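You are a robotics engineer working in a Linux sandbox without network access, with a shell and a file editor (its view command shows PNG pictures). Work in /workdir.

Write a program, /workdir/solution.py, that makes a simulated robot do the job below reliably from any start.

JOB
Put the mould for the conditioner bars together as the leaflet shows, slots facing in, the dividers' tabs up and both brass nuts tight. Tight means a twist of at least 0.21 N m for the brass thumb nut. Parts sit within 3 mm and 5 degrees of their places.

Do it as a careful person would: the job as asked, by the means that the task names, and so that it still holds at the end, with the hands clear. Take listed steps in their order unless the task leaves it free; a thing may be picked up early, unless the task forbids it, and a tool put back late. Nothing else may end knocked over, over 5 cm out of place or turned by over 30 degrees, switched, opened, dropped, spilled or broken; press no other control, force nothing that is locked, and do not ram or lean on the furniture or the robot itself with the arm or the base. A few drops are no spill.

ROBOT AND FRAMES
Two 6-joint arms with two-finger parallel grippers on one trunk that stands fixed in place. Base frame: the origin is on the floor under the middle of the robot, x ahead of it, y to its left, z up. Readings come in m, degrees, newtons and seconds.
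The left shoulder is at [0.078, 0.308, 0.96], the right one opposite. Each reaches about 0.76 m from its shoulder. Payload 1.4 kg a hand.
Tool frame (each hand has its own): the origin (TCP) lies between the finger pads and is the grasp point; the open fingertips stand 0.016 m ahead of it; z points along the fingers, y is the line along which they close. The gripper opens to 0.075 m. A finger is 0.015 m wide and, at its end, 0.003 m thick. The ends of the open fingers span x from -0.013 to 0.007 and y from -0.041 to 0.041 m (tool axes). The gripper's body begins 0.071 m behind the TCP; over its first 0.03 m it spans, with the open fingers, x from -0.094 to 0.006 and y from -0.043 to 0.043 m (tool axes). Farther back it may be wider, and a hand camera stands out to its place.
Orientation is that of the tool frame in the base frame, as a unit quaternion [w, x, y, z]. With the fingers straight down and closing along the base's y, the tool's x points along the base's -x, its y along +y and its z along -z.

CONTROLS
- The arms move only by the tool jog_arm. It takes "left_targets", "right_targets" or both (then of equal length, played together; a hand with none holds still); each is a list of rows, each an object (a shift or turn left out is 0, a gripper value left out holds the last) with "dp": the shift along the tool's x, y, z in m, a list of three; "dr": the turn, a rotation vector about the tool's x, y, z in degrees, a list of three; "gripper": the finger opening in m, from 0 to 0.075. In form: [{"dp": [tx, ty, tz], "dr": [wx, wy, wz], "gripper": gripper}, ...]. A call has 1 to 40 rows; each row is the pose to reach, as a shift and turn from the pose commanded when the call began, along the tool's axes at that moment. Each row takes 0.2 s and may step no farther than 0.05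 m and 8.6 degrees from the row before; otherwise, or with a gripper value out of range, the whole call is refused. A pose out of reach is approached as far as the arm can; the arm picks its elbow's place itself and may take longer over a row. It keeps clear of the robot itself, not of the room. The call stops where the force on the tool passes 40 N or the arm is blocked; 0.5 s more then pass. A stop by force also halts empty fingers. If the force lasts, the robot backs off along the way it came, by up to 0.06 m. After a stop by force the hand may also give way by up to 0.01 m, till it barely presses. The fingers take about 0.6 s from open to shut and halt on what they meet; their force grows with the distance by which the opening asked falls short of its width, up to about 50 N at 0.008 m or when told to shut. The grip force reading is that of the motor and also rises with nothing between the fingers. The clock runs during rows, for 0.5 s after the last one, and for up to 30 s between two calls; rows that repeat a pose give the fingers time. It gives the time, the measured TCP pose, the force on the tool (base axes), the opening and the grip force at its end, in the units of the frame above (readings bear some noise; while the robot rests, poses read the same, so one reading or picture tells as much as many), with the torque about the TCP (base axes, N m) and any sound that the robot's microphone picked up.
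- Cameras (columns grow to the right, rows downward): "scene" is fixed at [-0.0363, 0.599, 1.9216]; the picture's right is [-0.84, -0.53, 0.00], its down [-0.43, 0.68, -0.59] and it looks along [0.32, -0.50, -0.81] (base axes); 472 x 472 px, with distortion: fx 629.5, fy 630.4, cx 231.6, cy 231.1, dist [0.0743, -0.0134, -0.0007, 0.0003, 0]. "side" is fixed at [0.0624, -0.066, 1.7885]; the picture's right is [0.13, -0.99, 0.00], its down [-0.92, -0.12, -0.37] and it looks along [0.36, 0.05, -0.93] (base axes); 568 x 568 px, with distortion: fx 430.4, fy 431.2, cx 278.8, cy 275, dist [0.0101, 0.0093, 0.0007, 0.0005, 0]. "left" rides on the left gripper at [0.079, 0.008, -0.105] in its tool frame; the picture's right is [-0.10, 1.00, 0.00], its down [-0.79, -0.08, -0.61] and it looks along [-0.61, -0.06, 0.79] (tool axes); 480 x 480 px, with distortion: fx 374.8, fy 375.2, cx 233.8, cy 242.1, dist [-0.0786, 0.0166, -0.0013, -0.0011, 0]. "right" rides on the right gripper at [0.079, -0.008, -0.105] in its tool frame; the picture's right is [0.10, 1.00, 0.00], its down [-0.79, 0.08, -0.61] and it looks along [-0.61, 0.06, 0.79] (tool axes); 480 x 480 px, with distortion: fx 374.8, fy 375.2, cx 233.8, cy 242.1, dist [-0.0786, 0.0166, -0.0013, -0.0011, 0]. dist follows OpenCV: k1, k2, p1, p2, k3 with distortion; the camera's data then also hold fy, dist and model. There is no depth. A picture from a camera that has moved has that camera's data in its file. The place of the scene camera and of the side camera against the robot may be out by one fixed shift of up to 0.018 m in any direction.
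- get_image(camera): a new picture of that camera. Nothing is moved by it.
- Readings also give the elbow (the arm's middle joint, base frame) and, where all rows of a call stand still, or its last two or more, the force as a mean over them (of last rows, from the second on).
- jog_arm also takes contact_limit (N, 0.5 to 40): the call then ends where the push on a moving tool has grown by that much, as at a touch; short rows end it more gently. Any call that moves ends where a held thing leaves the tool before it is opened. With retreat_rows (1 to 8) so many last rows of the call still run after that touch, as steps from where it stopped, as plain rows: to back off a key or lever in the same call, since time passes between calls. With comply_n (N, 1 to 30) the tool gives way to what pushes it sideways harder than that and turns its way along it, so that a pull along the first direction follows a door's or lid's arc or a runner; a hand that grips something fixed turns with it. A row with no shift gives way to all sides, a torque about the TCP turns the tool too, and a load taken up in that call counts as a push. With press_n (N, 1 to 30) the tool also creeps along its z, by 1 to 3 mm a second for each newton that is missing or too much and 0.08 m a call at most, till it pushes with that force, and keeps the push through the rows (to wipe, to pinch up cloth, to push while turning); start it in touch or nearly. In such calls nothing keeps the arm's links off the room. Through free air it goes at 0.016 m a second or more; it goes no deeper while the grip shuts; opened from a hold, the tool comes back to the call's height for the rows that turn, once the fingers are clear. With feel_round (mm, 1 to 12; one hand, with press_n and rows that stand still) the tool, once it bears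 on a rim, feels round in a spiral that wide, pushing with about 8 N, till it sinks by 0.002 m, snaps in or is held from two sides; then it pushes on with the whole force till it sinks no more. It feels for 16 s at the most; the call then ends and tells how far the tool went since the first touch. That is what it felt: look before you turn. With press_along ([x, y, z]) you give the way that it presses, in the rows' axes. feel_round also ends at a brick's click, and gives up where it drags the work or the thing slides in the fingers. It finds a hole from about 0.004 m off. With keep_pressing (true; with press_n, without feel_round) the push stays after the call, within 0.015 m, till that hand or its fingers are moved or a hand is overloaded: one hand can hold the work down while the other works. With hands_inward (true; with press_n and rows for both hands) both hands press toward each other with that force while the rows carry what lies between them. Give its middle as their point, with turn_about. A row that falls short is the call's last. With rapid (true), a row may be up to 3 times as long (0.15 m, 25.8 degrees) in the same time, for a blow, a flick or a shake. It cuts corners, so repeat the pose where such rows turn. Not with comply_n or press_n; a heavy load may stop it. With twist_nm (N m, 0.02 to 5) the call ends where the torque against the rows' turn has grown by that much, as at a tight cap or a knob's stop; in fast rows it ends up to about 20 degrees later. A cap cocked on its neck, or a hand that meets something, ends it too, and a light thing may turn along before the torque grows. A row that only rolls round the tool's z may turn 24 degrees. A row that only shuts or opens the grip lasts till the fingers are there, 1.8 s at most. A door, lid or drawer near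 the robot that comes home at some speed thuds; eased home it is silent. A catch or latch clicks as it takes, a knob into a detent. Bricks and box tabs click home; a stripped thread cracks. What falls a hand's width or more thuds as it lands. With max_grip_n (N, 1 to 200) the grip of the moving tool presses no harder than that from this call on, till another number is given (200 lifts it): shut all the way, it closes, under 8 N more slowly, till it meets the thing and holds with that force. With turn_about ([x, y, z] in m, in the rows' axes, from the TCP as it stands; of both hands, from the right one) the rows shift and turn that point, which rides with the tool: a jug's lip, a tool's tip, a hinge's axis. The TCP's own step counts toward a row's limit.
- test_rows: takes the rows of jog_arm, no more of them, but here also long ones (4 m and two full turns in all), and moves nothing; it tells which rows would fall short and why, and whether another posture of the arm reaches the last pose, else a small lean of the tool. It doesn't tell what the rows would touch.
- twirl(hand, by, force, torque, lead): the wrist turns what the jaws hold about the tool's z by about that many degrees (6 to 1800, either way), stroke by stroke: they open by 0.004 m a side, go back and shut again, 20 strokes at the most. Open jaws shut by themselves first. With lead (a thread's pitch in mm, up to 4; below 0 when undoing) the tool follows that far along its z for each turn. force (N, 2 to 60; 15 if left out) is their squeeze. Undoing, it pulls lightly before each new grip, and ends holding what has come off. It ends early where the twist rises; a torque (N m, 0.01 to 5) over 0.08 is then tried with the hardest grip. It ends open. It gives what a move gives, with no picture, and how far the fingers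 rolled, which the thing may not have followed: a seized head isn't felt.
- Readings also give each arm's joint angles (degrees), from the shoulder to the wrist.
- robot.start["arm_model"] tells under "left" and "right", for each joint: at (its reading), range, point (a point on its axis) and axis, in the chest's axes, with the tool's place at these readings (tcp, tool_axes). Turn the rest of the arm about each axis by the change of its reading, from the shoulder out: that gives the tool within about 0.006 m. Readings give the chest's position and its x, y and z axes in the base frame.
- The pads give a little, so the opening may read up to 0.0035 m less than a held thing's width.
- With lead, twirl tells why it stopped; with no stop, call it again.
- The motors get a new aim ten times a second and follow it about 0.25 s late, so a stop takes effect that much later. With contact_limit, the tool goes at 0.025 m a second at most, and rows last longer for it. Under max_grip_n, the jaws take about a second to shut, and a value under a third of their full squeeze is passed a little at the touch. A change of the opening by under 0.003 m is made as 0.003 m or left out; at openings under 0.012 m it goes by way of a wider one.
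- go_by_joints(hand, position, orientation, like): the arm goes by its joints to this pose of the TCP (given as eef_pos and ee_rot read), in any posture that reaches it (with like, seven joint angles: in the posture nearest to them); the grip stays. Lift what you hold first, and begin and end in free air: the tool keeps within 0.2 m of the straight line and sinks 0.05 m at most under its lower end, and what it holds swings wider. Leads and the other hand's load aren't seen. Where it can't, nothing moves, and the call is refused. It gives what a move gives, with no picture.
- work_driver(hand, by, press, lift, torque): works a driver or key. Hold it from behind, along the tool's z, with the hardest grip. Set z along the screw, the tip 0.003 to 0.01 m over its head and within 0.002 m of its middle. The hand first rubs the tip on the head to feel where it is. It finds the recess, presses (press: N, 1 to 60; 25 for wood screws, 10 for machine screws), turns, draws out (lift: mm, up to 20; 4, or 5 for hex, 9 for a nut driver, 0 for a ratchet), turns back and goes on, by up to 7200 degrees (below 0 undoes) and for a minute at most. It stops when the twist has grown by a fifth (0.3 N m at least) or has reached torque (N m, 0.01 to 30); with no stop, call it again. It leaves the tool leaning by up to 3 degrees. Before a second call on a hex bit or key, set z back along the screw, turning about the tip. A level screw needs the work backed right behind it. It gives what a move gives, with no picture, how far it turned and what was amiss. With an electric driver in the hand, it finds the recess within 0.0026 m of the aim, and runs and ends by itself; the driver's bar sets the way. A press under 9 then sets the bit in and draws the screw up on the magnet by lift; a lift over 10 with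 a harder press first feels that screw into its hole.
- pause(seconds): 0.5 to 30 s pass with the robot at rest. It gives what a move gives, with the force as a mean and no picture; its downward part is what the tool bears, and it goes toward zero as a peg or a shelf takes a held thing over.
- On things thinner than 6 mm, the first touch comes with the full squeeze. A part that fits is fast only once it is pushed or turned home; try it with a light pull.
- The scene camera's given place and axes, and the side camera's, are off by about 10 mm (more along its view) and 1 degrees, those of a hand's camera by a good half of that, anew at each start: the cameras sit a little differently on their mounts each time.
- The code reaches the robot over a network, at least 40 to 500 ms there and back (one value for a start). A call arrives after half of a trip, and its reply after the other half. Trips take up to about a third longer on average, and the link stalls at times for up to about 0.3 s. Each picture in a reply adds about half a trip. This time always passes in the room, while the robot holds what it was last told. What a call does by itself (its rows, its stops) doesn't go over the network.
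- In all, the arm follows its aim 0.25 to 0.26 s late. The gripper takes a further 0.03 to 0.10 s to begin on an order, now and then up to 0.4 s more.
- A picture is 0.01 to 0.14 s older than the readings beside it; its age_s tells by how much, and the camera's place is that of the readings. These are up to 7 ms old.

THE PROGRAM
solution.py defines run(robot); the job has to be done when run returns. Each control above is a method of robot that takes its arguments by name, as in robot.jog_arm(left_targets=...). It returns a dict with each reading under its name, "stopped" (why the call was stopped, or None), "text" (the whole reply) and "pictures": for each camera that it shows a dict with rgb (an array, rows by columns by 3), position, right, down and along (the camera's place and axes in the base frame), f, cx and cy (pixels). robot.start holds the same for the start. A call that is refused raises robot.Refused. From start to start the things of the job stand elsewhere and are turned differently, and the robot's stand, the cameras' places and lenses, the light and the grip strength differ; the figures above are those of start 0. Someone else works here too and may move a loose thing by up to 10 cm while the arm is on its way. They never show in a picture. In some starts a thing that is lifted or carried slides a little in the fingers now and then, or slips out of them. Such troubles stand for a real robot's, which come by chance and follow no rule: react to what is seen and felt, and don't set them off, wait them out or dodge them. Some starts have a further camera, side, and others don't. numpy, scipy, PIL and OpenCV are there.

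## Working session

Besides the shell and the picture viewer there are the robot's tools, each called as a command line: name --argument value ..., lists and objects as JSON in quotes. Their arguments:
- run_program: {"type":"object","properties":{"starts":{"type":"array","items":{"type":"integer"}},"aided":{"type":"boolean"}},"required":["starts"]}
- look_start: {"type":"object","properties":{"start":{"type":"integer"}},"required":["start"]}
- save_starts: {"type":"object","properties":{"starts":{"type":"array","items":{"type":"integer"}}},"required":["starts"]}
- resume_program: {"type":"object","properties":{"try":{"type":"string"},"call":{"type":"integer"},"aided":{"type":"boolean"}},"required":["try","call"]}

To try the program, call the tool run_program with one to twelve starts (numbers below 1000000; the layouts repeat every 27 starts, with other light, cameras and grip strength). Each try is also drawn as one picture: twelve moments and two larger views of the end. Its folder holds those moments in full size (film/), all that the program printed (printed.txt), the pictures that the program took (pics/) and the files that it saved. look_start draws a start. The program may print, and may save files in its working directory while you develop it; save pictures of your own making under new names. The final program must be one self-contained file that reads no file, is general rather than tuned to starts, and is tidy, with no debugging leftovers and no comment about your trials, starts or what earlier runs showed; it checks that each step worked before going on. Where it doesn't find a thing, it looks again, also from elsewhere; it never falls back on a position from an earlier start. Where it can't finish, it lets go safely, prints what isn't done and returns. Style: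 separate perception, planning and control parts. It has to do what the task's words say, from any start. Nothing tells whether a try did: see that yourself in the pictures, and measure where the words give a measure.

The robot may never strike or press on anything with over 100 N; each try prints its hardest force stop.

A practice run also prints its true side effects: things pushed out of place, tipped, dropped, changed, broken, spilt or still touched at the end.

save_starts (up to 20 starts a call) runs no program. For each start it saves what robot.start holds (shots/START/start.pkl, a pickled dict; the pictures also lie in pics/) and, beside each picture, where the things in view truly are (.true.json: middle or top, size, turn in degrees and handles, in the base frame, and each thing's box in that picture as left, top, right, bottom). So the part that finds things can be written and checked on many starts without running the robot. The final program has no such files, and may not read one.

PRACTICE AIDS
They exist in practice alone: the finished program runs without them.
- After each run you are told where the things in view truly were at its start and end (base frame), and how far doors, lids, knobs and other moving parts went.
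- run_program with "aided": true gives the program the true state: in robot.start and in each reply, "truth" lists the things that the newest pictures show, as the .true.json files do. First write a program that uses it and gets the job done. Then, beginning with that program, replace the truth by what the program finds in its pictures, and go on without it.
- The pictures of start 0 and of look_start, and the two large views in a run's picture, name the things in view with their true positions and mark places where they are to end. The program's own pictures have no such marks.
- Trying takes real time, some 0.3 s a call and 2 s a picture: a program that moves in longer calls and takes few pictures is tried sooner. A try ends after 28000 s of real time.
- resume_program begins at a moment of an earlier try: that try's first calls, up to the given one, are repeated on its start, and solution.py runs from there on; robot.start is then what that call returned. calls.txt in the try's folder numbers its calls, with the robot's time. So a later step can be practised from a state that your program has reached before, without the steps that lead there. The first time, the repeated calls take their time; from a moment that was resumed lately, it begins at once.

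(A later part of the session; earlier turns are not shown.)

```bash
cd /workdir && cat src/a_geometry.py src/b_shapes.py
```

```text
"""Assembles the mould for the conditioner bars as its leaflet shows.

The file has four parts:
  models      the shapes of the parts and of the gripper, and the arm's kinematics;
  perception  fits those shapes to the hand cameras' pictures and keeps one joint
              estimate of the parts' poses and of the errors of arms and cameras;
  planning    picks a place for the base, grasps, regrasps and collision-free paths;
  control     moves the soft arms, and carries out and checks the leaflet's steps.
Lengths are in metres and angles in radians unless a name or comment says otherwise.
A pose is a 4 x 4 matrix.
"""
import itertools
from collections import Counter
from dataclasses import dataclass, replace
from functools import partial

import cv2
import numpy as np
from scipy.spatial import ConvexHull
from scipy.spatial.transform import Rotation

MM = 1e-3
DEG = np.pi / 180
X, Y, Z = np.eye(3)
HANDS = ("left", "right")
RANDOM = np.random.default_rng(0)


# ======================================================================================
# Models: geometry
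# ======================================================================================

def rot(vector):
    """Rotation matrix of a rotation vector."""
    return cv2.Rodrigues(np.asarray(vector, float))[0]


def rotvec(matrix):
    return Rotation.from_matrix(matrix[..., :3, :3]).as_rotvec()


def turns(axis, angles):
    """Rotation matrices about coordinate axis 0, 1 or 2, one for each angle."""
    angles = np.asarray(angles, float)
    i, j = (axis + 1) % 3, (axis + 2) % 3
    out = np.zeros(angles.shape + (3, 3))
    out[..., axis, axis] = 1
    out[..., i, i] = out[..., j, j] = np.cos(angles)
    out[..., j, i] = np.sin(angles)
    out[..., i, j] = -out[..., j, i]
    return out


def pose(position=(0, 0, 0), rotation=np.eye(3)):
    """Pose, or array of poses, from positions and rotation matrices."""
    position, rotation = np.asarray(position, float), np.asarray(rotation, float)
    out = np.zeros(np.broadcast_shapes(position.shape[:-1], rotation.shape[:-2]) + (4, 4))
    out[..., :3, :3], out[..., :3, 3], out[..., 3, 3] = rotation, position, 1
    return out


def inverse(frame):
    back = np.swapaxes(frame[..., :3, :3], -1, -2)
    return pose(-(back @ frame[..., :3, 3:])[..., 0], back)


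def carry(frame, points):
    """Points (n x 3) of a frame, or of each of many frames, in the frame's parent."""
    return points @ np.swapaxes(frame[..., :3, :3], -1, -2) + frame[..., None, :3, 3]


def shifted(frame, offset):
    """The pose moved by an offset along its parent's axes."""
    return pose(frame[..., :3, 3] + offset, frame[..., :3, :3])


def twisted(frame, twist):
    """The pose shifted, and turned about its origin, along its parent's axes."""
    return pose(frame[:3, 3] + twist[:3], rot(twist[3:]) @ frame[:3, :3])


def twist_between(start, end):
    """The twist that takes one pose to another."""
    return np.r_[end[:3, 3] - start[:3, 3], rotvec(end[:3, :3] @ start[:3, :3].T)]


def close_to(first, second, shift, turn):
    """Whether two poses differ by less than so many millimetres and degrees."""
    twist = twist_between(first, second)
    return length(twist[:3]) < shift * MM and length(twist[3:]) < turn * DEG


def length(vectors):
    return np.linalg.norm(vectors, axis=-1)


def unit(vectors):
    return vectors / np.maximum(length(vectors), 1e-12)[..., None]


def skew(v):
    return np.array([[0, -v[2], v[1]], [v[2], 0, -v[0]], [-v[1], v[0], 0]])


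def heading(frame):
    """Direction of a frame's x axis, seen from above."""
    return np.arctan2(frame[1, 0], frame[0, 0])


def wrap(angle, period=2 * np.pi):
    return (angle + period / 2) % period - period / 2


def other(hand):
    return HANDS[hand == "left"]
# ======================================================================================
# Models: shapes of the parts and of the gripper (their tables are in millimetres)
# ======================================================================================

TABLE_Z = 0.740
BOARD_Z = 0.748

FEET, SLAB_TOP = 2.0, 20.0
FLOOR_TOP = SLAB_TOP + 8.0
STUD_X, STUD_TOP = 103.0, 95.0
GROOVE_Y = 36.5
SIDE_HEIGHT = 55.0
SLOT_PITCH, WIDE_SLOT_X = 24.0, 75.5
NARROW_SLOT, WIDE_SLOT, SLOT_DEPTH = 3.6, 10.6, 4.7
BAR_THICK, LIP_DEPTH = 10.0, 9.0
COLLAR_HEIGHT, NUT_HEIGHT = 8.0, 20.0


class Solid:
    """A convex piece of a shape."""

    def __init__(self, corners_mm, material):
        self.corners = np.array(corners_mm, float) * MM
        self.material = material
        self.planes = np.unique(ConvexHull(self.corners).equations.round(7) + 0.0, axis=0)
        self.centre = (self.corners.min(0) + self.corners.max(0)) / 2
        self.radius = length(self.corners - self.centre).max()

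    def depth(self, points):
        """Signed distance to the nearest face plane; negative inside."""
        return (points @ self.planes[:, :3].T + self.planes[:, 3]).max(-1)

    def edges(self):
        """Each edge as its two ends and the normals of the faces that meet in it."""
        on_face = abs(self.corners @ self.planes[:, :3].T + self.planes[:, 3]) < 1e-6
        for i, j in itertools.combinations(range(len(self.planes)), 2):
            shared = self.corners[on_face[:, i] & on_face[:, j]]
            if len(shared) > 1:
                along = shared @ np.cross(self.planes[i, :3], self.planes[j, :3])
                yield (shared[along.argmin()], shared[along.argmax()],
                       self.planes[i, :3], self.planes[j, :3])

    def faces(self):
        """Each face as a fan of triangles."""
        return self.corners[ConvexHull(self.corners).simplices]


class Shape:
    """A union of solids, with points along its edges and on its faces.

    A hole is given as its centre, its radius and the sign of its face's normal along z.
    """

    def __init__(self, name, material, solids, holes=(), spacing=2 * MM):
        self.name, self.material, self.solids = name, material, solids
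        self.corners = np.vstack([solid.corners for solid in solids])
        self.low, self.high = self.corners.min(0), self.corners.max(0)
        self.centre = (self.low + self.high) / 2
        self.radius = length(self.corners - self.centre).max()
        rows = [row for solid in solids for row in self._edge_points(solid, spacing)]
        for centre, radius, sign in holes:
            ring = turns(2, np.arange(0, 360, 20) * DEG)
            rows.append(np.c_[(ring @ X * radius + centre) * MM, ring @ Y,
                              np.tile(sign * Z, (len(ring), 2))])
        self.points, self.tangents, self.normals_a, self.normals_b = np.split(
            np.vstack(rows), 4, axis=1)
        self.skin = self._skin_points(2 * spacing)

    def depth(self, points):
        return np.min([solid.depth(points) for solid in self.solids], axis=0)

    def _edge_points(self, solid, spacing):
        """Points on a solid's edges, without those where another solid continues it."""
        for start, end, normal_a, normal_b in solid.edges():
            count = int(length(end - start) / spacing + 0.3)
            if not count:
                continue
            points = start + np.outer((np.arange(count) + 0.5) / count, end - start)
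            tangent = unit(end - start)
            angles = (np.arange(24) + 0.37) * 15 * DEG
            ring = 0.2 * MM * (np.outer(np.cos(angles), normal_a)
                               + np.outer(np.sin(angles), np.cross(tangent, normal_a)))
            around = points[:, None] + ring
            filled = (self.depth(around) < 0).sum(1)
            alike = np.any([other.depth(around) < 0 for other in self.solids
                            if other.material == solid.material], axis=0).sum(1)
            own = (solid.depth(around) < 0).sum(1)
            keep = (filled < 24) & ((alike != 12) | (own == 12))
            yield np.c_[points, np.tile(np.r_[tangent, normal_a, normal_b], (count, 1))][keep]

    def _skin_points(self, spacing):
        """Points spread evenly over the outer faces."""
        triangles = np.vstack([solid.faces() for solid in self.solids])
        spans = triangles[:, 1:] - triangles[:, :1]
        areas = length(np.cross(spans[:, 0], spans[:, 1])) / 2
        count = int(areas.sum() / spacing ** 2) + 1
        chosen = np.searchsorted(np.cumsum(areas), (np.arange(count) + 0.5) / count * areas.sum())
        weights = np.outer(np.arange(count), [0.754877666, 0.569840291]) % 1
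        weights = np.where(weights.sum(1, keepdims=True) > 1, 1 - weights, weights)
        points = triangles[chosen, 0] + np.einsum("nk,nkd->nd", weights, spans[chosen])
        return points[self.depth(points) > -0.01 * MM]


def block(xs, ys, zs):
    return list(itertools.product(xs, ys, zs))


def disc(radius, zs, x=0.0, facets=20):
    angles = np.arange(facets) * 2 * np.pi / facets
    return [(x + radius * np.cos(a), radius * np.sin(a), z) for a in angles for z in zs]


def base_shape():
    """Origin on the table under the middle; x along the studs."""
    top = SLAB_TOP
    solids = [Solid(block((-130, 130), (-62, 62), (FEET, top)), "granite"),
              Solid(block((-5, 5), (-5, 5), (0, FEET)), "dark"),
              Solid(block((-121, 121), (-29, 29), (top, top + 5.3))
                    + block((-121, 121), (-27.6, 27.6), (FLOOR_TOP,)), "white")]
    for s in (-1, 1):
        solids += [
            Solid(block((-129.2, 129.2), (44 * s, 52.7 * s), (top, top + 8))
                  + block((-129.2, 129.2), (45.8 * s, 50.8 * s), (top + 11.2,)), "white"),
            Solid(block((121.2 * s, 129.2 * s), (-44, 44), (top, top + 8))
                  + block((123.4 * s, 127.3 * s), (-44, 44), (top + 11.2,)), "white"),
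            Solid(disc(4, (FLOOR_TOP, STUD_TOP), STUD_X * s, 16), "steel")]
    return Shape("base", "granite", solids, spacing=3 * MM)


def side_shape():
    """Origin under the middle; x along its length; the slots open toward +y."""
    slots = ([(-WIDE_SLOT_X, WIDE_SLOT)] + [(k * SLOT_PITCH, NARROW_SLOT) for k in range(-2, 3)]
             + [(WIDE_SLOT_X, WIDE_SLOT)])
    bounds = [-120] + [x + s * width / 2 for x, width in slots for s in (-1, 1)] + [120]
    root = 7 - SLOT_DEPTH
    solids = [Solid(block((-120, 120), (-7, root), (0, SIDE_HEIGHT)), "brown")]
    for low, high in zip(bounds[::2], bounds[1::2]):
        crown = (low + 1.2 * (low > -120), high - 1.2 * (high < 120))
        solids.append(Solid(block((low, high), (root, 7), (0, SIDE_HEIGHT - 3))
                            + block(crown, (root, 7), (SIDE_HEIGHT,)), "brown"))
    return Shape("side", "brown", solids)


def plate(half_thickness):
    faces = (-half_thickness, half_thickness)
    return block((-33.5, 33.5), faces, (2, 47)) + block((-31.5, 31.5), faces, (0,))


def wall_shape():
    """Origin under the middle; x along its width."""
    return Shape("end wall", "green", [Solid(plate(5), "green")])


def divider_shape():
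    """Origin under the middle; x along its width; the tab points toward +z."""
    tab = block((-17, 17), (-1.5, 1.5), (47, 68)) + block((-14, 14), (-1.5, 1.5), (71,))
    return Shape("divider", "pink", [Solid(plate(1.5), "pink"), Solid(tab, "pink")])


def bar_shape():
    """Origin in the hole at the underside; x along its length; the lips point down."""
    solids = [Solid(block((-52.2, 52.2), (-17, 17), (0, BAR_THICK)), "dark")]
    for s in (-1, 1):
        solids.append(Solid(block((43.9 * s, 52.2 * s), (-17, 17), (-5.5, 0))
                            + block((45.8 * s, 50.2 * s), (-17, 17), (-LIP_DEPTH,)), "dark"))
    return Shape("clamp bar", "dark", solids, [((0, 0, BAR_THICK), 4.7, 1), ((0, 0, 0), 4.7, -1)])


def nut_shape():
    """Origin under the collar; the head lies toward +z."""
    solids = [Solid(disc(14, (COLLAR_HEIGHT, NUT_HEIGHT), facets=24), "brass"),
              Solid(disc(8, (0, COLLAR_HEIGHT)), "brass")]
    return Shape("nut", "brass", solids, [((0, 0, NUT_HEIGHT), 4.1, 1), ((0, 0, 0), 4.1, -1)],
                 spacing=1.6 * MM)


BASE, SIDE, WALL = base_shape(), side_shape(), wall_shape()
DIVIDER, BAR, NUT = divider_shape(), bar_shape(), nut_shape()
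HOLDER = Shape("holder", "board", [Solid(block((-30, 30), (2 * s, 7.5 * s), (0, 14)), "board")
                                   for s in (-1, 1)])

# The finger on the tool's +y side, with y counted from its gripping face.
# Its silhouette in the hand camera runs through these corners.
FINGER_OUTLINE = np.array([(-54.54, 2.32, -41.32), (-6.21, -0.42, 13.88), (6.25, 0.11, 14.48),
                           (8.42, 1.66, 12.23), (8.55, 6.41, -15.27), (7.7, 22.7, -52.0)])
FINGER_TIP = [(6.3, 0, 16.4), (8.4, 1.7, 14.2), (-6.2, 0, 16), (-6.2, 1.7, 14.2),
              (8.5, 6.4, -13.3), (6.3, 0, -13.3), (-31.8, 0.7, -13.3), (-31.8, 3, -13.3)]
FINGER_ROOT = FINGER_TIP[4:] + [(7.4, 25, -55), (7.4, 25, -71), (6.3, 0, -71), (-68, 2, -55),
                                (-68, 2, -71), (-68, 8, -55), (-68, 8, -71)]
FINGERS = [Shape("finger", "dark", [Solid(np.array(piece) * (1, s, 1), "dark")
                                    for piece in (FINGER_TIP, FINGER_ROOT)]) for s in (-1, 1)]
PALM = Shape("palm", "dark", [Solid(block((-94, 8), (-50, 50), (-110, -63)), "dark")],
             spacing=5 * MM)
WRIST = Shape("wrist", "dark", [Solid(block((-82, -6), (-38, 38), (-205, -110)), "dark")],
              spacing=8 * MM)
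CAMERA = Shape("camera", "dark", [Solid(block((-17, 17), (-17, 17), (-29, 5)), "dark")],
               spacing=8 * MM)


def hand_pieces(eye, opening):
    """The fingers, palm, wrist and camera with their poses in the tool frame."""
    return ([(finger, pose(s * opening / 2 * Y)) for finger, s in zip(FINGERS, (-1, 1))]
            + [(PALM, pose()), (WRIST, pose()), (CAMERA, eye)])


# ======================================================================================
# Models: kinematics of an arm
# ======================================================================================

JOINT_LOW = np.array([-120, -88, 32, -88, 2, -118]) * DEG
JOINT_HIGH = np.array([120, 118, 175, 88, 178, 118]) * DEG
UPPER_ARM, FOREARM, WRIST_LINK = 0.264, np.array([0.245, 0, 0.06]), 0.074
TCP_FROM_WRIST = np.array([0.044, 0, 0.1662])
TOOL_AXES = np.array([[0, 0, 1.0], [0, 1, 0], [-1, 0, 0]])
# The weights, in N, of upper arm, forearm, wrist and hand that each joint bears.
LINK_WEIGHTS = np.array([12.0, 10, 5, 7]) * (np.arange(6)[:, None] <= (1, 2, 3, 5))


class Kinematics:
    """One arm; the left one is the mirror image of the right one."""

    def __init__(self, hand):
        self.sign = 1.0 if hand == "right" else -1.0
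        self.origin = np.array([0.06, -0.3 * self.sign, 0.96])
        self.limits = np.array([JOINT_LOW, JOINT_HIGH])

    def chain(self, q):
        """The tool's pose, and each joint's axis and a point on it."""
        s = self.sign
        slew = turns(2, s * q[..., 0])
        upper = slew @ turns(1, q[..., 1])
        fore = upper @ turns(1, q[..., 2] - np.pi / 2)
        link = fore @ turns(1, q[..., 3])
        hand = link @ turns(2, -s * (q[..., 4] - np.pi / 2)) @ turns(0, s * q[..., 5]) @ TOOL_AXES
        shoulder = self.origin + 0.02 * slew[..., 0]
        elbow = shoulder + UPPER_ARM * upper[..., 2]
        pitch = elbow + fore @ FOREARM
        wrist = pitch + WRIST_LINK * link[..., 0]
        axes = [s * slew[..., 2], slew[..., 1], slew[..., 1], slew[..., 1],
                -s * link[..., 2], s * hand[..., 2]]
        points = [self.origin + 0 * shoulder, shoulder, elbow, pitch, wrist, wrist]
        return pose(wrist + hand @ TCP_FROM_WRIST, hand), np.stack(axes, -2), np.stack(points, -2)

    def tool(self, q):
        return self.chain(q)[0]

    def solve(self, tool):
        """Joint angles for a tool pose, or for each of many; the elbow's is 0 out of reach."""
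        wrist = tool[..., :3, 3] - tool[..., :3, :3] @ TCP_FROM_WRIST - self.origin
        slew = np.arctan2(wrist[..., 1], wrist[..., 0])
        local = turns(2, -slew) @ tool[..., :3, :3]
        pitch = np.arctan2(-local[..., 2, 2], local[..., 0, 2])
        swing = np.arcsin(np.clip(local[..., 1, 2], -1, 1))
        x = length(wrist[..., :2]) - 0.02 - WRIST_LINK * np.cos(pitch)
        z = wrist[..., 2] + WRIST_LINK * np.sin(pitch)
        l1, l2, crank = UPPER_ARM, length(FOREARM), np.arctan2(FOREARM[2], FOREARM[0])
        cosine = (x * x + z * z - l1 * l1 - l2 * l2) / (2 * l1 * l2)
        bend = np.arccos(np.clip(cosine, -1, 1))
        shoulder = np.arctan2(x, z) - np.arctan2(l2 * np.sin(bend), l1 + l2 * np.cos(bend))
        elbow = bend + crank
        roll = turns(2, -swing) @ turns(1, -pitch) @ local
        return np.stack([self.sign * slew, shoulder, np.where(cosine < 1, elbow, 0),
                         pitch - shoulder - elbow + np.pi / 2, np.pi / 2 - self.sign * swing,
                         self.sign * np.arctan2(roll[..., 2, 1], roll[..., 1, 1])], -1)

    def gravity_torque(self, q):
        """Rough torque of the links' weight about each joint, in N m."""
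        tool, axes, points = self.chain(q)
        centres = np.array([(points[1] + points[2]) / 2, (points[2] + points[3]) / 2, points[4],
                            0.55 * points[4] + 0.45 * tool[:3, 3]])
        levers = LINK_WEIGHTS @ centres - LINK_WEIGHTS.sum(1, keepdims=True) * points
        return axes[:, 1] * levers[:, 0] - axes[:, 0] * levers[:, 1]

    def room(self, q):
        """Distance to the nearest joint limit; negative outside."""
        return np.minimum(q - self.limits[0], self.limits[1] - q).min(-1)
```

```bash
cd /workdir && cat src/f_paths.py src/f_seats.py src/g_grasps.py
```

```text
# ======================================================================================
# Planning: free space, paths and viewpoints
# ======================================================================================

def thin_out(points, cell):
    """One of the points in each cube of a lattice."""
    return points[np.unique(np.floor(points / cell), axis=0, return_index=True)[1]]


WIDE_OPEN = 0.075
PARTS_TOP = BOARD_Z + DIVIDER.high[2]
FINGER_POINTS = [np.vstack([finger.corners, thin_out(finger.points, 4 * MM),
                            thin_out(finger.skin, 9 * MM)]) for finger in FINGERS]


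def hand_points(eye, opening, coarse=False):
    """Points all over a gripper with its wrist and camera, in the tool frame."""
    stalk = np.linspace((0, 0, -0.12), eye[:3, 3] - 0.02 * Z, 8)
    body = np.vstack([PALM.corners, PALM.skin, WRIST.corners, WRIST.skin, stalk,
                      carry(eye, CAMERA.corners), carry(eye, CAMERA.skin)])
    fingers = [points + s * opening / 2 * Y for points, s in zip(FINGER_POINTS, (-1, 1))]
    if coarse:
        return np.vstack([thin_out(body, 45 * MM)] + [points[:20] for points in fingers]
                         + [thin_out(points, 18 * MM) for points in fingers])
    return np.vstack([body] + fingers)


class Obstacles:
    """The table's contents as height maps, for telling how clear of them points are."""

    GRID = Grid(2 * MM)
    MARGINS = np.array([0, 2, 4, 8, 14, 24]) * MM

    def __init__(self, boards, backdrop, placed):
        grid = self.GRID
        on_board = cv2.dilate(boards.astype(np.uint8), np.ones((3, 3)))[MAP.index(grid.points)]
        self.ground = np.where(on_board, BOARD_Z, TABLE_Z)
        behind = grid.points[..., 0] - backdrop[MAP.index(grid.points[0])[1]]
        heights = np.where(behind > 0, TABLE_Z + 0.03 + 3 * behind, 0).astype(np.float32)
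        solids = [carry(frame, solid.corners) for shape, frame in placed for solid in shape.solids]
        self.things = np.zeros(grid.shape, np.float32)
        for corners in sorted(solids, key=lambda corners: corners[:, 2].max()):
            grid.fill(self.things, corners, float(corners[:, 2].max()))
        heights = np.maximum(heights, self.things)
        sizes = 2 * np.rint(self.MARGINS / grid.cell).astype(int) + 1
        self.grown = np.stack([cv2.dilate(heights, cv2.getStructuringElement(cv2.MORPH_ELLIPSE, (k, k)))
                               for k in sizes], -1)

    def clearance(self, frames, points, floor_weight=1.0):
        """For each frame, about how far its points stay from everything; 24 mm at most.

        The distance to the table or a board counts floor_weight times, or not at all for 0.
        """
        out = []
        for start in range(0, len(frames), 200):
            world = carry(frames[start:start + 200], points).astype(np.float32)
            cells = self.GRID.index(world)
            gaps = (world[..., 2:] - self.grown[cells]).min(1)
            floor = floor_weight * (world[..., 2] - self.ground[cells]).min(1) if floor_weight else 1
            out.append(np.minimum(np.minimum(gaps, self.MARGINS).max(1), floor))
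        return np.concatenate(out + [[]])


def backdrop_line(boards, placed):
    """For each column of the map, the x from which on nothing is known to be free.

    The leaflet and whatever else stands behind the work lies beyond this line.
    """
    covered = boards.astype(np.uint8)
    for shape, frame in placed:
        MAP.fill(covered, carry(frame, shape.corners), 1)
    farthest = (covered * MAP.points[..., 0]).max(0).astype(np.float32)
    return np.maximum(cv2.dilate(farthest[None], np.ones((1, 61)))[0] + 0.045, 0.6)


def table_top(boards, backdrop, base):
    """Mask of where the table is known to be, from what rests on it."""
    resting_points = np.vstack([MAP.points[boards], carry(base, BASE.corners)[:, :2]])
    low, high = resting_points.min(0), resting_points.max(0)
    x, y = MAP.points[..., 0], MAP.points[..., 1]
    return boards | (x > low[0] + 5 * MM) & (x < backdrop) & (y > low[1]) & (y < high[1])


def straight(start, end, step=8 * MM):
    """Tool poses along a straight line, without the first."""
    twist = twist_between(start, end)
    count = int(max(length(twist[:3]) / step, length(twist[3:]) / (2.5 * DEG))) + 1
    return np.array([twisted(start, twist * k / count) for k in range(1, count + 1)])


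def swept(start, end, step=2.5 * DEG):
    """Joint angles along a straight line in joint space, without the first."""
    return np.linspace(start, end, int(abs(end - start).max() / step) + 2)[1:]


def raised(kinematics, tool, height):
    """Joint angles on the way up by a height, drawn in toward the shoulder where need be."""
    inward = unit((kinematics.origin - tool[:3, 3]) * (1, 1, 0))
    path = [kinematics.solve(tool)]
    for lift in np.linspace(0, height, int(height / 0.01) + 1)[1:]:
        options = kinematics.solve(shifted(tool, lift * Z + np.outer(np.linspace(0, 0.1, 51), inward)))
        fine = kinematics.room(options) > min(kinematics.room(path[0]), 4 * DEG) - 1e-3
        if not fine.any():
            return None
        path.append(options[fine.argmax()])


def plan_path(kinematics, obstacles, points, start, goal):
    """The lowest way up, across and down between two postures that keeps the points clear.

    A long way passes over the height of the loose parts, too, since they may have been moved.
    Gives the clearance on the way across, and the path.
    """
    tools = kinematics.tool(np.array([start, goal]))
    distance = length(tools[1, :2, 3] - tools[0, :2, 3])
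    wanted = 14 * MM if distance > 0.03 else min(14 * MM, *obstacles.clearance(tools, points))
    ends = []
    for tool in tools:
        lifts = [raised(kinematics, tool, height) for height in (0, 0.02, 0.04, 0.07, 0.1, 0.13, 0.17)]
        ends.append([lift for lift in lifts if lift is not None])
    best, best_clearance = None, -np.inf
    for up, down in sorted(itertools.product(*ends), key=lambda pair: len(pair[0]) + len(pair[1])):
        across = swept(up[-1], down[-1])
        tools = kinematics.tool(across)
        clearance = obstacles.clearance(tools, points).min()
        if distance > 0.1:
            clearance = min(clearance, max(carry(tools, points)[..., 2].min() - PARTS_TOP, 5 * MM))
        if clearance > best_clearance:
            best, best_clearance = np.vstack([up[1:], across, down[::-1][1:]]), clearance
        if clearance > wanted - 0.1 * MM:
            break
    return best_clearance, best


def plan_way(kinematics, obstacles, points, start, goal):
    """A clear path between two postures, if need be by way of a high one; None without one."""
    clearance, path = plan_path(kinematics, obstacles, points, start, goal)
    if clearance > 3 * MM:
        return path
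    slew, roll = (start + goal)[[0, 5]] / 2 / DEG
    for radius, height, tilt in ((0.42, 0.98, 20), (0.34, 0.97, 0), (0.5, 1.02, 45)):
        via = polar_posture(kinematics, slew, radius, height, tilt, roll)
        legs = [plan_path(kinematics, obstacles, points, *ends) for ends in ((start, via), (via, goal))]
        if min(legs[0][0], legs[1][0]) > clearance:
            clearance, path = min(legs[0][0], legs[1][0]), np.vstack([legs[0][1], legs[1][1]])
    return path if clearance > 0 else None


def view_postures(kinematics, eye, target, distances, elevations=(88, 72, 56, 42)):
    """Postures whose camera has a point in the open part of its picture.

    Gives the joint angles, the tool poses and the directions of sight.
    """
    tilt = turns(0, 17 * DEG)
    distance, elevation, azimuth, roll = np.array(list(itertools.product(
        distances, elevations, range(0, 360, 30), range(0, 360, 20)))).T
    sight = turns(2, azimuth * DEG) @ turns(1, (90 + elevation) * DEG)
    cameras = pose(target - distance[:, None] * sight[..., 2], sight @ turns(2, roll * DEG) @ tilt.T)
    tools = cameras @ inverse(eye)
    joints = kinematics.solve(tools)
    fine = kinematics.room(joints) > 5 * DEG
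    return joints[fine], tools[fine], sight[fine, :, 2]


def polar_posture(kinematics, slew, radius, height, tilt, roll):
    """Joint angles that put the tool at a place around its shoulder; angles in degrees."""
    bearing = turns(2, kinematics.sign * slew * DEG)
    rotation = (bearing @ turns(1, -tilt * DEG) @ np.diag([-1.0, 1, -1])
                @ turns(2, kinematics.sign * roll * DEG))
    return kinematics.solve(pose(kinematics.origin * (1, 1, 0) + bearing @ X * radius + height * Z,
                                 rotation))


PARKING = (-40, 0.30, 0.96, 0, -30)
SURVEY = [(-24, 0.31, 0.95, 0, 0), (-22, 0.44, 0.94, 8, 0), (-24, 0.57, 0.94, 30, -95),
          (16, 0.57, 0.94, 26, -80), (4, 0.46, 0.94, 10, 10), (-2, 0.57, 0.94, 28, 90),
          (42, 0.58, 0.94, 30, 95), (52, 0.44, 0.93, 3, 70), (36, 0.45, 0.94, 10, 0),
          (44, 0.33, 0.95, 0, 10), (26, 0.30, 0.92, 12, -20), (5, 0.30, 0.95, 0, 0)]
# ======================================================================================
# Planning: where the parts belong
# ======================================================================================

def across_base(xs, z):
    return pose(np.array([(x, 0, z) for x in xs]) * MM, turns(2, np.pi / 2))


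# The leaflet's steps, in their order: each shape with its poses on the base.
SEATS = {
    SIDE: pose(np.array([(0, s * GROOVE_Y, SLAB_TOP) for s in (-1, 1)]) * MM, [UPRIGHT, FLIP_Z]),
    WALL: across_base((-WIDE_SLOT_X, WIDE_SLOT_X), FLOOR_TOP),
    DIVIDER: across_base(np.arange(-2, 3) * SLOT_PITCH, FLOOR_TOP),
    BAR: across_base((-STUD_X, STUD_X), SLAB_TOP + SIDE_HEIGHT),
    NUT: across_base((-STUD_X, STUD_X), SLAB_TOP + SIDE_HEIGHT + BAR_THICK),
}
# How far above its seat each part first meets what guides it.
ENTRY = {SIDE: 11.2 * MM, WALL: 47 * MM, DIVIDER: 47 * MM, BAR: 20 * MM, NUT: 10 * MM}
THREAD_START, THREAD_PITCH = 8 * MM, 1.25 * MM
ON_NUT, STROKE_STEP = pose(21 * MM * Z, FLIP_X), 4 * DEG    # the tool on a nut that it turns


def true_seat(shape, seat, sides):
    """A seat on the base; that of a plate lies between the slots of the sides as they stand."""
    if shape not in (WALL, DIVIDER):
        return seat
    slots = [carry(side.frame, np.array([carry(inverse(side.seat), seat[None, :3, 3])[0]
                                         * (1, 0, 1) + 4.5 * MM * Y]))[0] for side in sides]
    across = (slots[1] - slots[0]) * np.sign((slots[1] - slots[0]) @ seat[:3, 0])
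    return pose(np.r_[np.mean(slots, 0)[:2], seat[2, 3]], turns(2, np.arctan2(across[1], across[0])))


def stroke(kinematics, axis, tool=ON_NUT):
    """The longest clockwise sweep of a tool, given in a frame, round that frame's z axis."""
    tools = axis @ pose(rotation=turns(2, -np.arange(0, 4 * np.pi, STROKE_STEP))) @ tool
    fine = kinematics.room(kinematics.solve(tools)) > 4 * DEG
    runs = np.split(np.arange(len(fine)), np.flatnonzero(np.diff(fine)) + 1)
    return tools[max((run for run in runs if fine[run[0]]), key=len, default=[])]
# ======================================================================================
# Planning: grasps and regrasps
# ======================================================================================

# The hand comes in along its own axis from this far back; to the other hand, from farther.
APPROACH, STANDOFF = 0.045, 0.1
# By how much the fingers may open beyond a part's width, to take it and to leave it.
TAKING, LEAVING = np.array([0.024, 0.014]), np.array([0.016, 0.010, 0.005])
LEANS = np.array([0, 10, -10, 20, -20, 30, -30, 38, -38, 46, -46]) * DEG
REGRASP_COST, HANDOVER_COST = 3.0, 4.0


@dataclass(eq=False)
class Grasp:
    tool: np.ndarray        # the tool's pose in the shape's frame
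    contact: np.ndarray     # the point between the fingers, in the shape's frame
    width: float
    cost: float
    swings: bool = False    # whether leaning fingers swing the part into line as they shut
    leeway: float = 0.0     # 1 for a grasp that has been made, where less room will do


def grasp_family(contacts, closing, approaches, pitches, tips, width, swings=False):
    """Grasps that pivot about the closing line; tips is how far the fingers reach past it (mm)."""
    family = []
    for contact, line, approach, pitch, tip in itertools.product(
            contacts, (closing, -closing), approaches, pitches, tips):
        contact = np.array(contact) * MM
        along = rot(line * pitch * DEG) @ approach
        tool = pose(contact + (tip - 16) * MM * along,
                    np.column_stack([np.cross(line, along), line, along]))
        cost = 6 * abs(contact[0]) + 0.03 * (max(tips) - tip)
        family.append(Grasp(tool, contact, width * MM, cost, swings))
    return family


PITCHES, FLAT_PITCHES = range(-40, 41, 10), (-40, -20, 0, 20, 40)
GRASPS = {
    BASE: grasp_family([(0, 0, 48)], Y, [-Z], PITCHES, [10], 8),    # on a stud, from its foot
    SIDE: (grasp_family([(x, 0, 42) for x in (-36, -12, 12, 36)], Y, [-Z], PITCHES, [13], 14, True)
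           + grasp_family([(x, 0, 27.5) for x in (-30, 0, 30)], Z, [Y, -Y], FLAT_PITCHES, [2], 55)),
    WALL: (grasp_family([(0, 0, 38)], Y, [-Z], PITCHES, [11], 10, True)
           + grasp_family([(0, 0, 18)], X, [Y, -Y], FLAT_PITCHES, [3, 0], 67)),
    DIVIDER: (grasp_family([(0, 0, 58)], Y, [-Z], PITCHES, [12], 3)
              + grasp_family([(0, 0, 22)], X, [Y, -Y], FLAT_PITCHES, [0.5, -2, -5], 67)),
    BAR: (grasp_family([(0, 0, 5)], Y, [-Z], PITCHES, [4], 34)
          + grasp_family([(-22, 0, 5), (22, 0, 5)], Y, [-Z, Z], FLAT_PITCHES, [3.5, 0], 34)
          + grasp_family([(-22, 0, 5), (22, 0, 5)], Z, [Y, -Y], FLAT_PITCHES, [8], 10)),
    NUT: grasp_family([(0, 0, 14)], Y, [-Z], range(-180, 180, 15), [9, 5], 27.3),
}
# Turns that leave a shape as it was.
SYMMETRIES = {shape: pose(rotation=turns(2, np.arange(count) * 2 * np.pi / count))
              for shape, count in ((SIDE, 1), (WALL, 2), (DIVIDER, 2), (BAR, 2), (NUT, 24))}
# The ways in which a part may be put down between two grasps.
STOPOVERS = {SIDE: [UPRIGHT], WALL: [UPRIGHT], DIVIDER: [ON_BACK], BAR: [UPRIGHT],
             NUT: [UPRIGHT, turns(1, np.pi / 2)]}


def posture_cost(kinematics, tools, least=3 * DEG):
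    """A small cost that grows near the joints' limits, and is infinite with less room than least."""
    room = kinematics.room(kinematics.solve(tools))
    return np.where(room > least, 0.8 * np.exp(-room.clip(0) / (9 * DEG)), np.inf)


def backed_off(tools, distance=APPROACH):
    return shifted(tools, -distance * tools[..., :3, 2])


def leaned(tools, pivots, angles):
    """Tool poses swung about level lines, through the pivots, that cross the closing line."""
    axes = unit(np.cross(Z, tools[..., :3, 1]))
    swing = Rotation.from_rotvec((axes * angles[..., None]).reshape(-1, 3)).as_matrix()
    return pose(pivots, swing.reshape(tools.shape[:-2] + (3, 3))) @ shifted(tools, -pivots)


def squared_up(shape, frame, line):
    """A pose; a round part's is turned about its axis till its y axis comes nearest to a line."""
    if shape is not NUT:
        return frame
    return frame @ pose(rotation=turns(2, np.arctan2(-frame[:3, 0] @ line, frame[:3, 1] @ line)))


def reaching(frames, grasp, leans):
    """Where leaning hands reach round an upright part."""
    return leaned(frames @ grasp.tool, carry(frames, grasp.contact[None])[..., 0, :], leans)


def tipping(frames, grasp, leans):
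    """Where those hands end if they tip the part into line, over the edge of its foot."""
    feet = carry(frames, grasp.contact[None] * (1, 1, 0))[..., 0, :]
    return shifted(leaned(frames @ grasp.tool, feet, leans),
                   grasp.width / 2 * abs(np.sin(leans))[..., None] * Z)


@dataclass
class Hold:
    """A hand on a part: the part's pose, the grasp, and how the hand leans as it takes it."""
    hand: str
    frame: np.ndarray
    grasp: Grasp
    lean: np.float64
    opening: float

    @property
    def tool(self):
        return reaching(self.frame, self.grasp, self.lean)


class Holds:
    """The cost of each state, that is each hand with each grasp, on a part at each of some poses.

    The hand must be able to back off and to rise from there, and may tilt only so far.
    Without obstacles, only its reach counts.
    """

    def __init__(self, arms, obstacles, frames, grasps, margins, leans=LEANS[:1], rise=0.02,
                 tilt=63 * DEG, facing=False):
        self.frames, self.states = frames, list(itertools.product(HANDS, grasps))
        self.leans, self.margins = np.array(list(itertools.product(leans, margins))).T
        self.obstacles, self.rise, self.tilt, self.facing = obstacles, rise, tilt, facing
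        table = np.array([self._costs(arms[hand], grasp) for hand, grasp in self.states])
        self.costs, self.ways = table.min(2).T, table.argmin(2).T

    def _openings(self, grasp):
        return np.minimum(grasp.width + self.margins + 0.03 * abs(np.sin(self.leans)), WIDE_OPEN)

    def _costs(self, arm, grasp):
        frames = np.repeat(self.frames[:, None], len(self.leans), 1)
        tools = frames @ grasp.tool
        live = (abs(tools[..., 2, 1]) < 0.4) | self.facing
        live &= (self.leans == 0) | grasp.swings & (frames[..., 2, 2] > 0.97)
        if self.leans.any():
            tools = reaching(frames, grasp, self.leans)
        tilts = np.arccos(np.clip(-tools[..., 2, 2], -1, 1))
        live &= tilts < self.tilt
        if self.facing:
            live &= arm.kinematics.sign * tools[..., 1, 2] > 0.4
        costs = np.where(live, grasp.cost + 0.4 * tilts ** 2 + 0.6 * abs(self.leans)
                         + 15 * (self.margins.max() - self.margins), np.inf)
        for moved in (lambda t: t, backed_off,
                      lambda t: backed_off(t, STANDOFF) if self.facing else shifted(t, self.rise * Z)):
            live = np.isfinite(costs)
            if live.any():
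                costs[live] += posture_cost(arm.kinematics, moved(tools[live]),
                                            (3 - 2.5 * grasp.leeway) * DEG) / 2
        openings = self._openings(grasp)
        for opening in np.unique(openings):
            live = np.isfinite(costs) & (openings == opening)
            if self.obstacles and live.any():
                points = hand_points(arm.eye, opening, coarse=len(frames) > 60)
                clearance = self.obstacles.clearance(tools[live], points, floor_weight=3)
                if self.leans.any():
                    clearance = np.minimum(clearance, 2 * MM + self.obstacles.clearance(
                        tipping(frames, grasp, self.leans)[live], points, floor_weight=3))
                costs[live] += np.where(clearance >= -4 * MM * grasp.leeway,
                                        np.exp(-clearance.clip(0) / (3 * MM)), np.inf)
        return costs

    def hold(self, place, state):
        (hand, grasp), way = self.states[state], self.ways[place, state]
        return Hold(hand, self.frames[place], grasp, self.leans[way], self._openings(grasp)[way])


def taking_holds(arms, obstacles, shape, frame, grasps):
    """The holds on a part that rests at a pose; a round one may be taken from any side."""
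    frames = squared_up(shape, frame, np.cross(Z, frame[:3, 2]))[None]
    if shape is NUT:
        frames = frames @ SYMMETRIES[NUT][:12]
    return Holds(arms, obstacles, frames, grasps, TAKING, LEANS if shape in (SIDE, WALL) else LEANS[:1])


def seating_holds(arms, obstacles, shape, seats, grasps, margins):
    """The holds on a part in each of some seats, each way round that it fits."""
    frames = (seats[..., None, :, :] @ SYMMETRIES[shape]).reshape(-1, 4, 4)
    return Holds(arms, obstacles, frames, grasps, margins, rise=ENTRY[shape] + 0.02,
                 tilt=(9 if shape is NUT else 52) * DEG)


def free_rests(shape, rotations, obstacles, table, count=700):
    """Random poses in which a shape would rest firmly on one level, clear of everything."""
    spots = MAP.points[table & (MAP.points[..., 0] < 0.64)]
    frames = []
    for spot in spots[RANDOM.integers(len(spots), size=6 * count)]:
        rotation = turns(2, RANDOM.uniform(0, 2 * np.pi)) @ rotations[RANDOM.integers(len(rotations))]
        frames.append(resting(shape, rotation, spot, obstacles.ground[obstacles.GRID.index(spot)]))
    frames = np.array(frames)
    points = thin_out(shape.points, 12 * MM)
    around = carry(frames, (points - shape.centre) * (1 + 0.014 / (shape.high - shape.centre))
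                   + shape.centre)
    level = np.ptp(obstacles.ground[obstacles.GRID.index(around)], axis=1) == 0
    frames = frames[level & table[MAP.index(around)].all(1)]
    return frames[obstacles.clearance(frames, points, floor_weight=0) >= 14 * MM][:count]


def meeting_places(shape, obstacles, count=2500):
    """Random poses of a shape in the air between the arms."""
    rotations = Rotation.random(count, random_state=RANDOM).as_matrix()
    centres = RANDOM.uniform((0.33, -0.06, 0.85), (0.48, 0.06, 0.92), (count, 3))
    frames = pose(centres - rotations @ shape.centre, rotations)
    return frames[obstacles.clearance(frames, thin_out(shape.points, 12 * MM)) >= 24 * MM]


def gap_between(first, second):
    """About how far two open hands on one part stay apart; each is given as its eye and its hold."""
    gaps = []
    for (eye, hold), (other_eye, other_hold) in ((first, second), (second, first)):
        points = carry(inverse(other_hold.grasp.tool) @ hold.grasp.tool,
                       hand_points(eye, hold.opening, coarse=True))
        gaps += [shape.depth(carry(inverse(frame), points)).min()
                 for shape, frame in hand_pieces(other_eye, other_hold.opening)]
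    return min(gaps)


class Route:
    """The cost that remains, from each state, till a part is in one of some seats.

    At first only the direct ways count. A grasp that a hand has now may be given as held.
    """

    def __init__(self, arms, obstacles, shape, seats, held=None):
        self.arms, self.obstacles, self.shape = arms, obstacles, shape
        self.grasps = GRASPS[shape] + [held] * (held is not None)
        self.seated = seating_holds(arms, obstacles, shape, seats, self.grasps, LEAVING)
        self.options = np.array([self.seated.costs.min(0)] + [[np.inf] * len(self.seated.states)] * 2)
        self.takeable = np.array([0 if grasp.leeway == 0 else np.inf for _, grasp in self.seated.states])

    @property
    def remaining(self):
        return self.options.min(0)

    def add_regrasps(self, table):
        """Lets the part also be put down and taken anew, or handed over."""
        frames = free_rests(self.shape, STOPOVERS[self.shape], self.obstacles, table)
        self.resting = Holds(self.arms, self.obstacles, frames, self.grasps, TAKING[:1])
        self.meeting, self.handovers = self._handovers()
        for _ in range(5):
            onward = self.remaining + self.takeable
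            self.via_rest = self.resting.costs + (
                REGRASP_COST + (self.resting.costs + onward).min(1, keepdims=True, initial=np.inf))
            self.via_hand = self.handovers + onward
            self.options[1:] = self.via_rest.min(0, initial=np.inf), self.via_hand.min(1)

    def _handovers(self):
        """The holds in the air, and the cost of each handover from one state to another."""
        count = len(self.grasps)
        handovers = np.full((2 * count, 2 * count), np.inf)
        if self.shape is NUT:
            return None, handovers
        meeting = Holds(self.arms, self.obstacles, meeting_places(self.shape, self.obstacles),
                        self.grasps, TAKING[:1], facing=True)
        for left in range(count):
            live = np.flatnonzero(np.isfinite(meeting.costs[:, left]))
            costs = (meeting.costs[live, left, None] + meeting.costs[live, count:]).min(0, initial=np.inf)
            for right in count + np.flatnonzero(np.isfinite(costs)):
                pair = [(self.arms[hand].eye, meeting.hold(0, state))
                        for hand, state in zip(HANDS, (left, right))]
                if pair[0][1].grasp.tool[:3, 2] @ pair[1][1].grasp.tool[:3, 2] < 0.3:
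                    gap = gap_between(*pair)
                    if gap > 7 * MM:
                        handovers[left, right] = handovers[right, left] = (
                            HANDOVER_COST + costs[right - count] + 3 * np.exp(-gap / (8 * MM)))
        return meeting, handovers

    def best_take(self, frame, obstacles, failures):
        """The cost and the hold of the best way to take a part that rests at a pose.

        failures counts how often each state has been tried in vain.
        """
        holds = taking_holds(self.arms, obstacles, self.shape, frame, self.grasps)
        totals = holds.costs + self.remaining + [1.5 * failures[state] for state in holds.states]
        place, state = np.unravel_index(totals.argmin(), totals.shape)
        return totals[place, state], holds.hold(place, state)

    def held_state(self, hand):
        return self.seated.states.index((hand, self.grasps[-1]))

    def best_move(self, state):
        """What to do next from a state: "seat" or "rest" with its hold, or "pass" with both."""
        option = self.options[:, state].argmin()
        if option == 0:
            return "seat", self.seated.hold(self.seated.costs[:, state].argmin(), state)
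        if option == 1:
            return "rest", self.resting.hold(self.via_rest[:, state].argmin(), state)
        taker = self.via_hand[state].argmin()
        place = (self.meeting.costs[:, state] + self.meeting.costs[:, taker]).argmin()
        return "pass", (self.meeting.hold(place, state), self.meeting.hold(place, taker))
```

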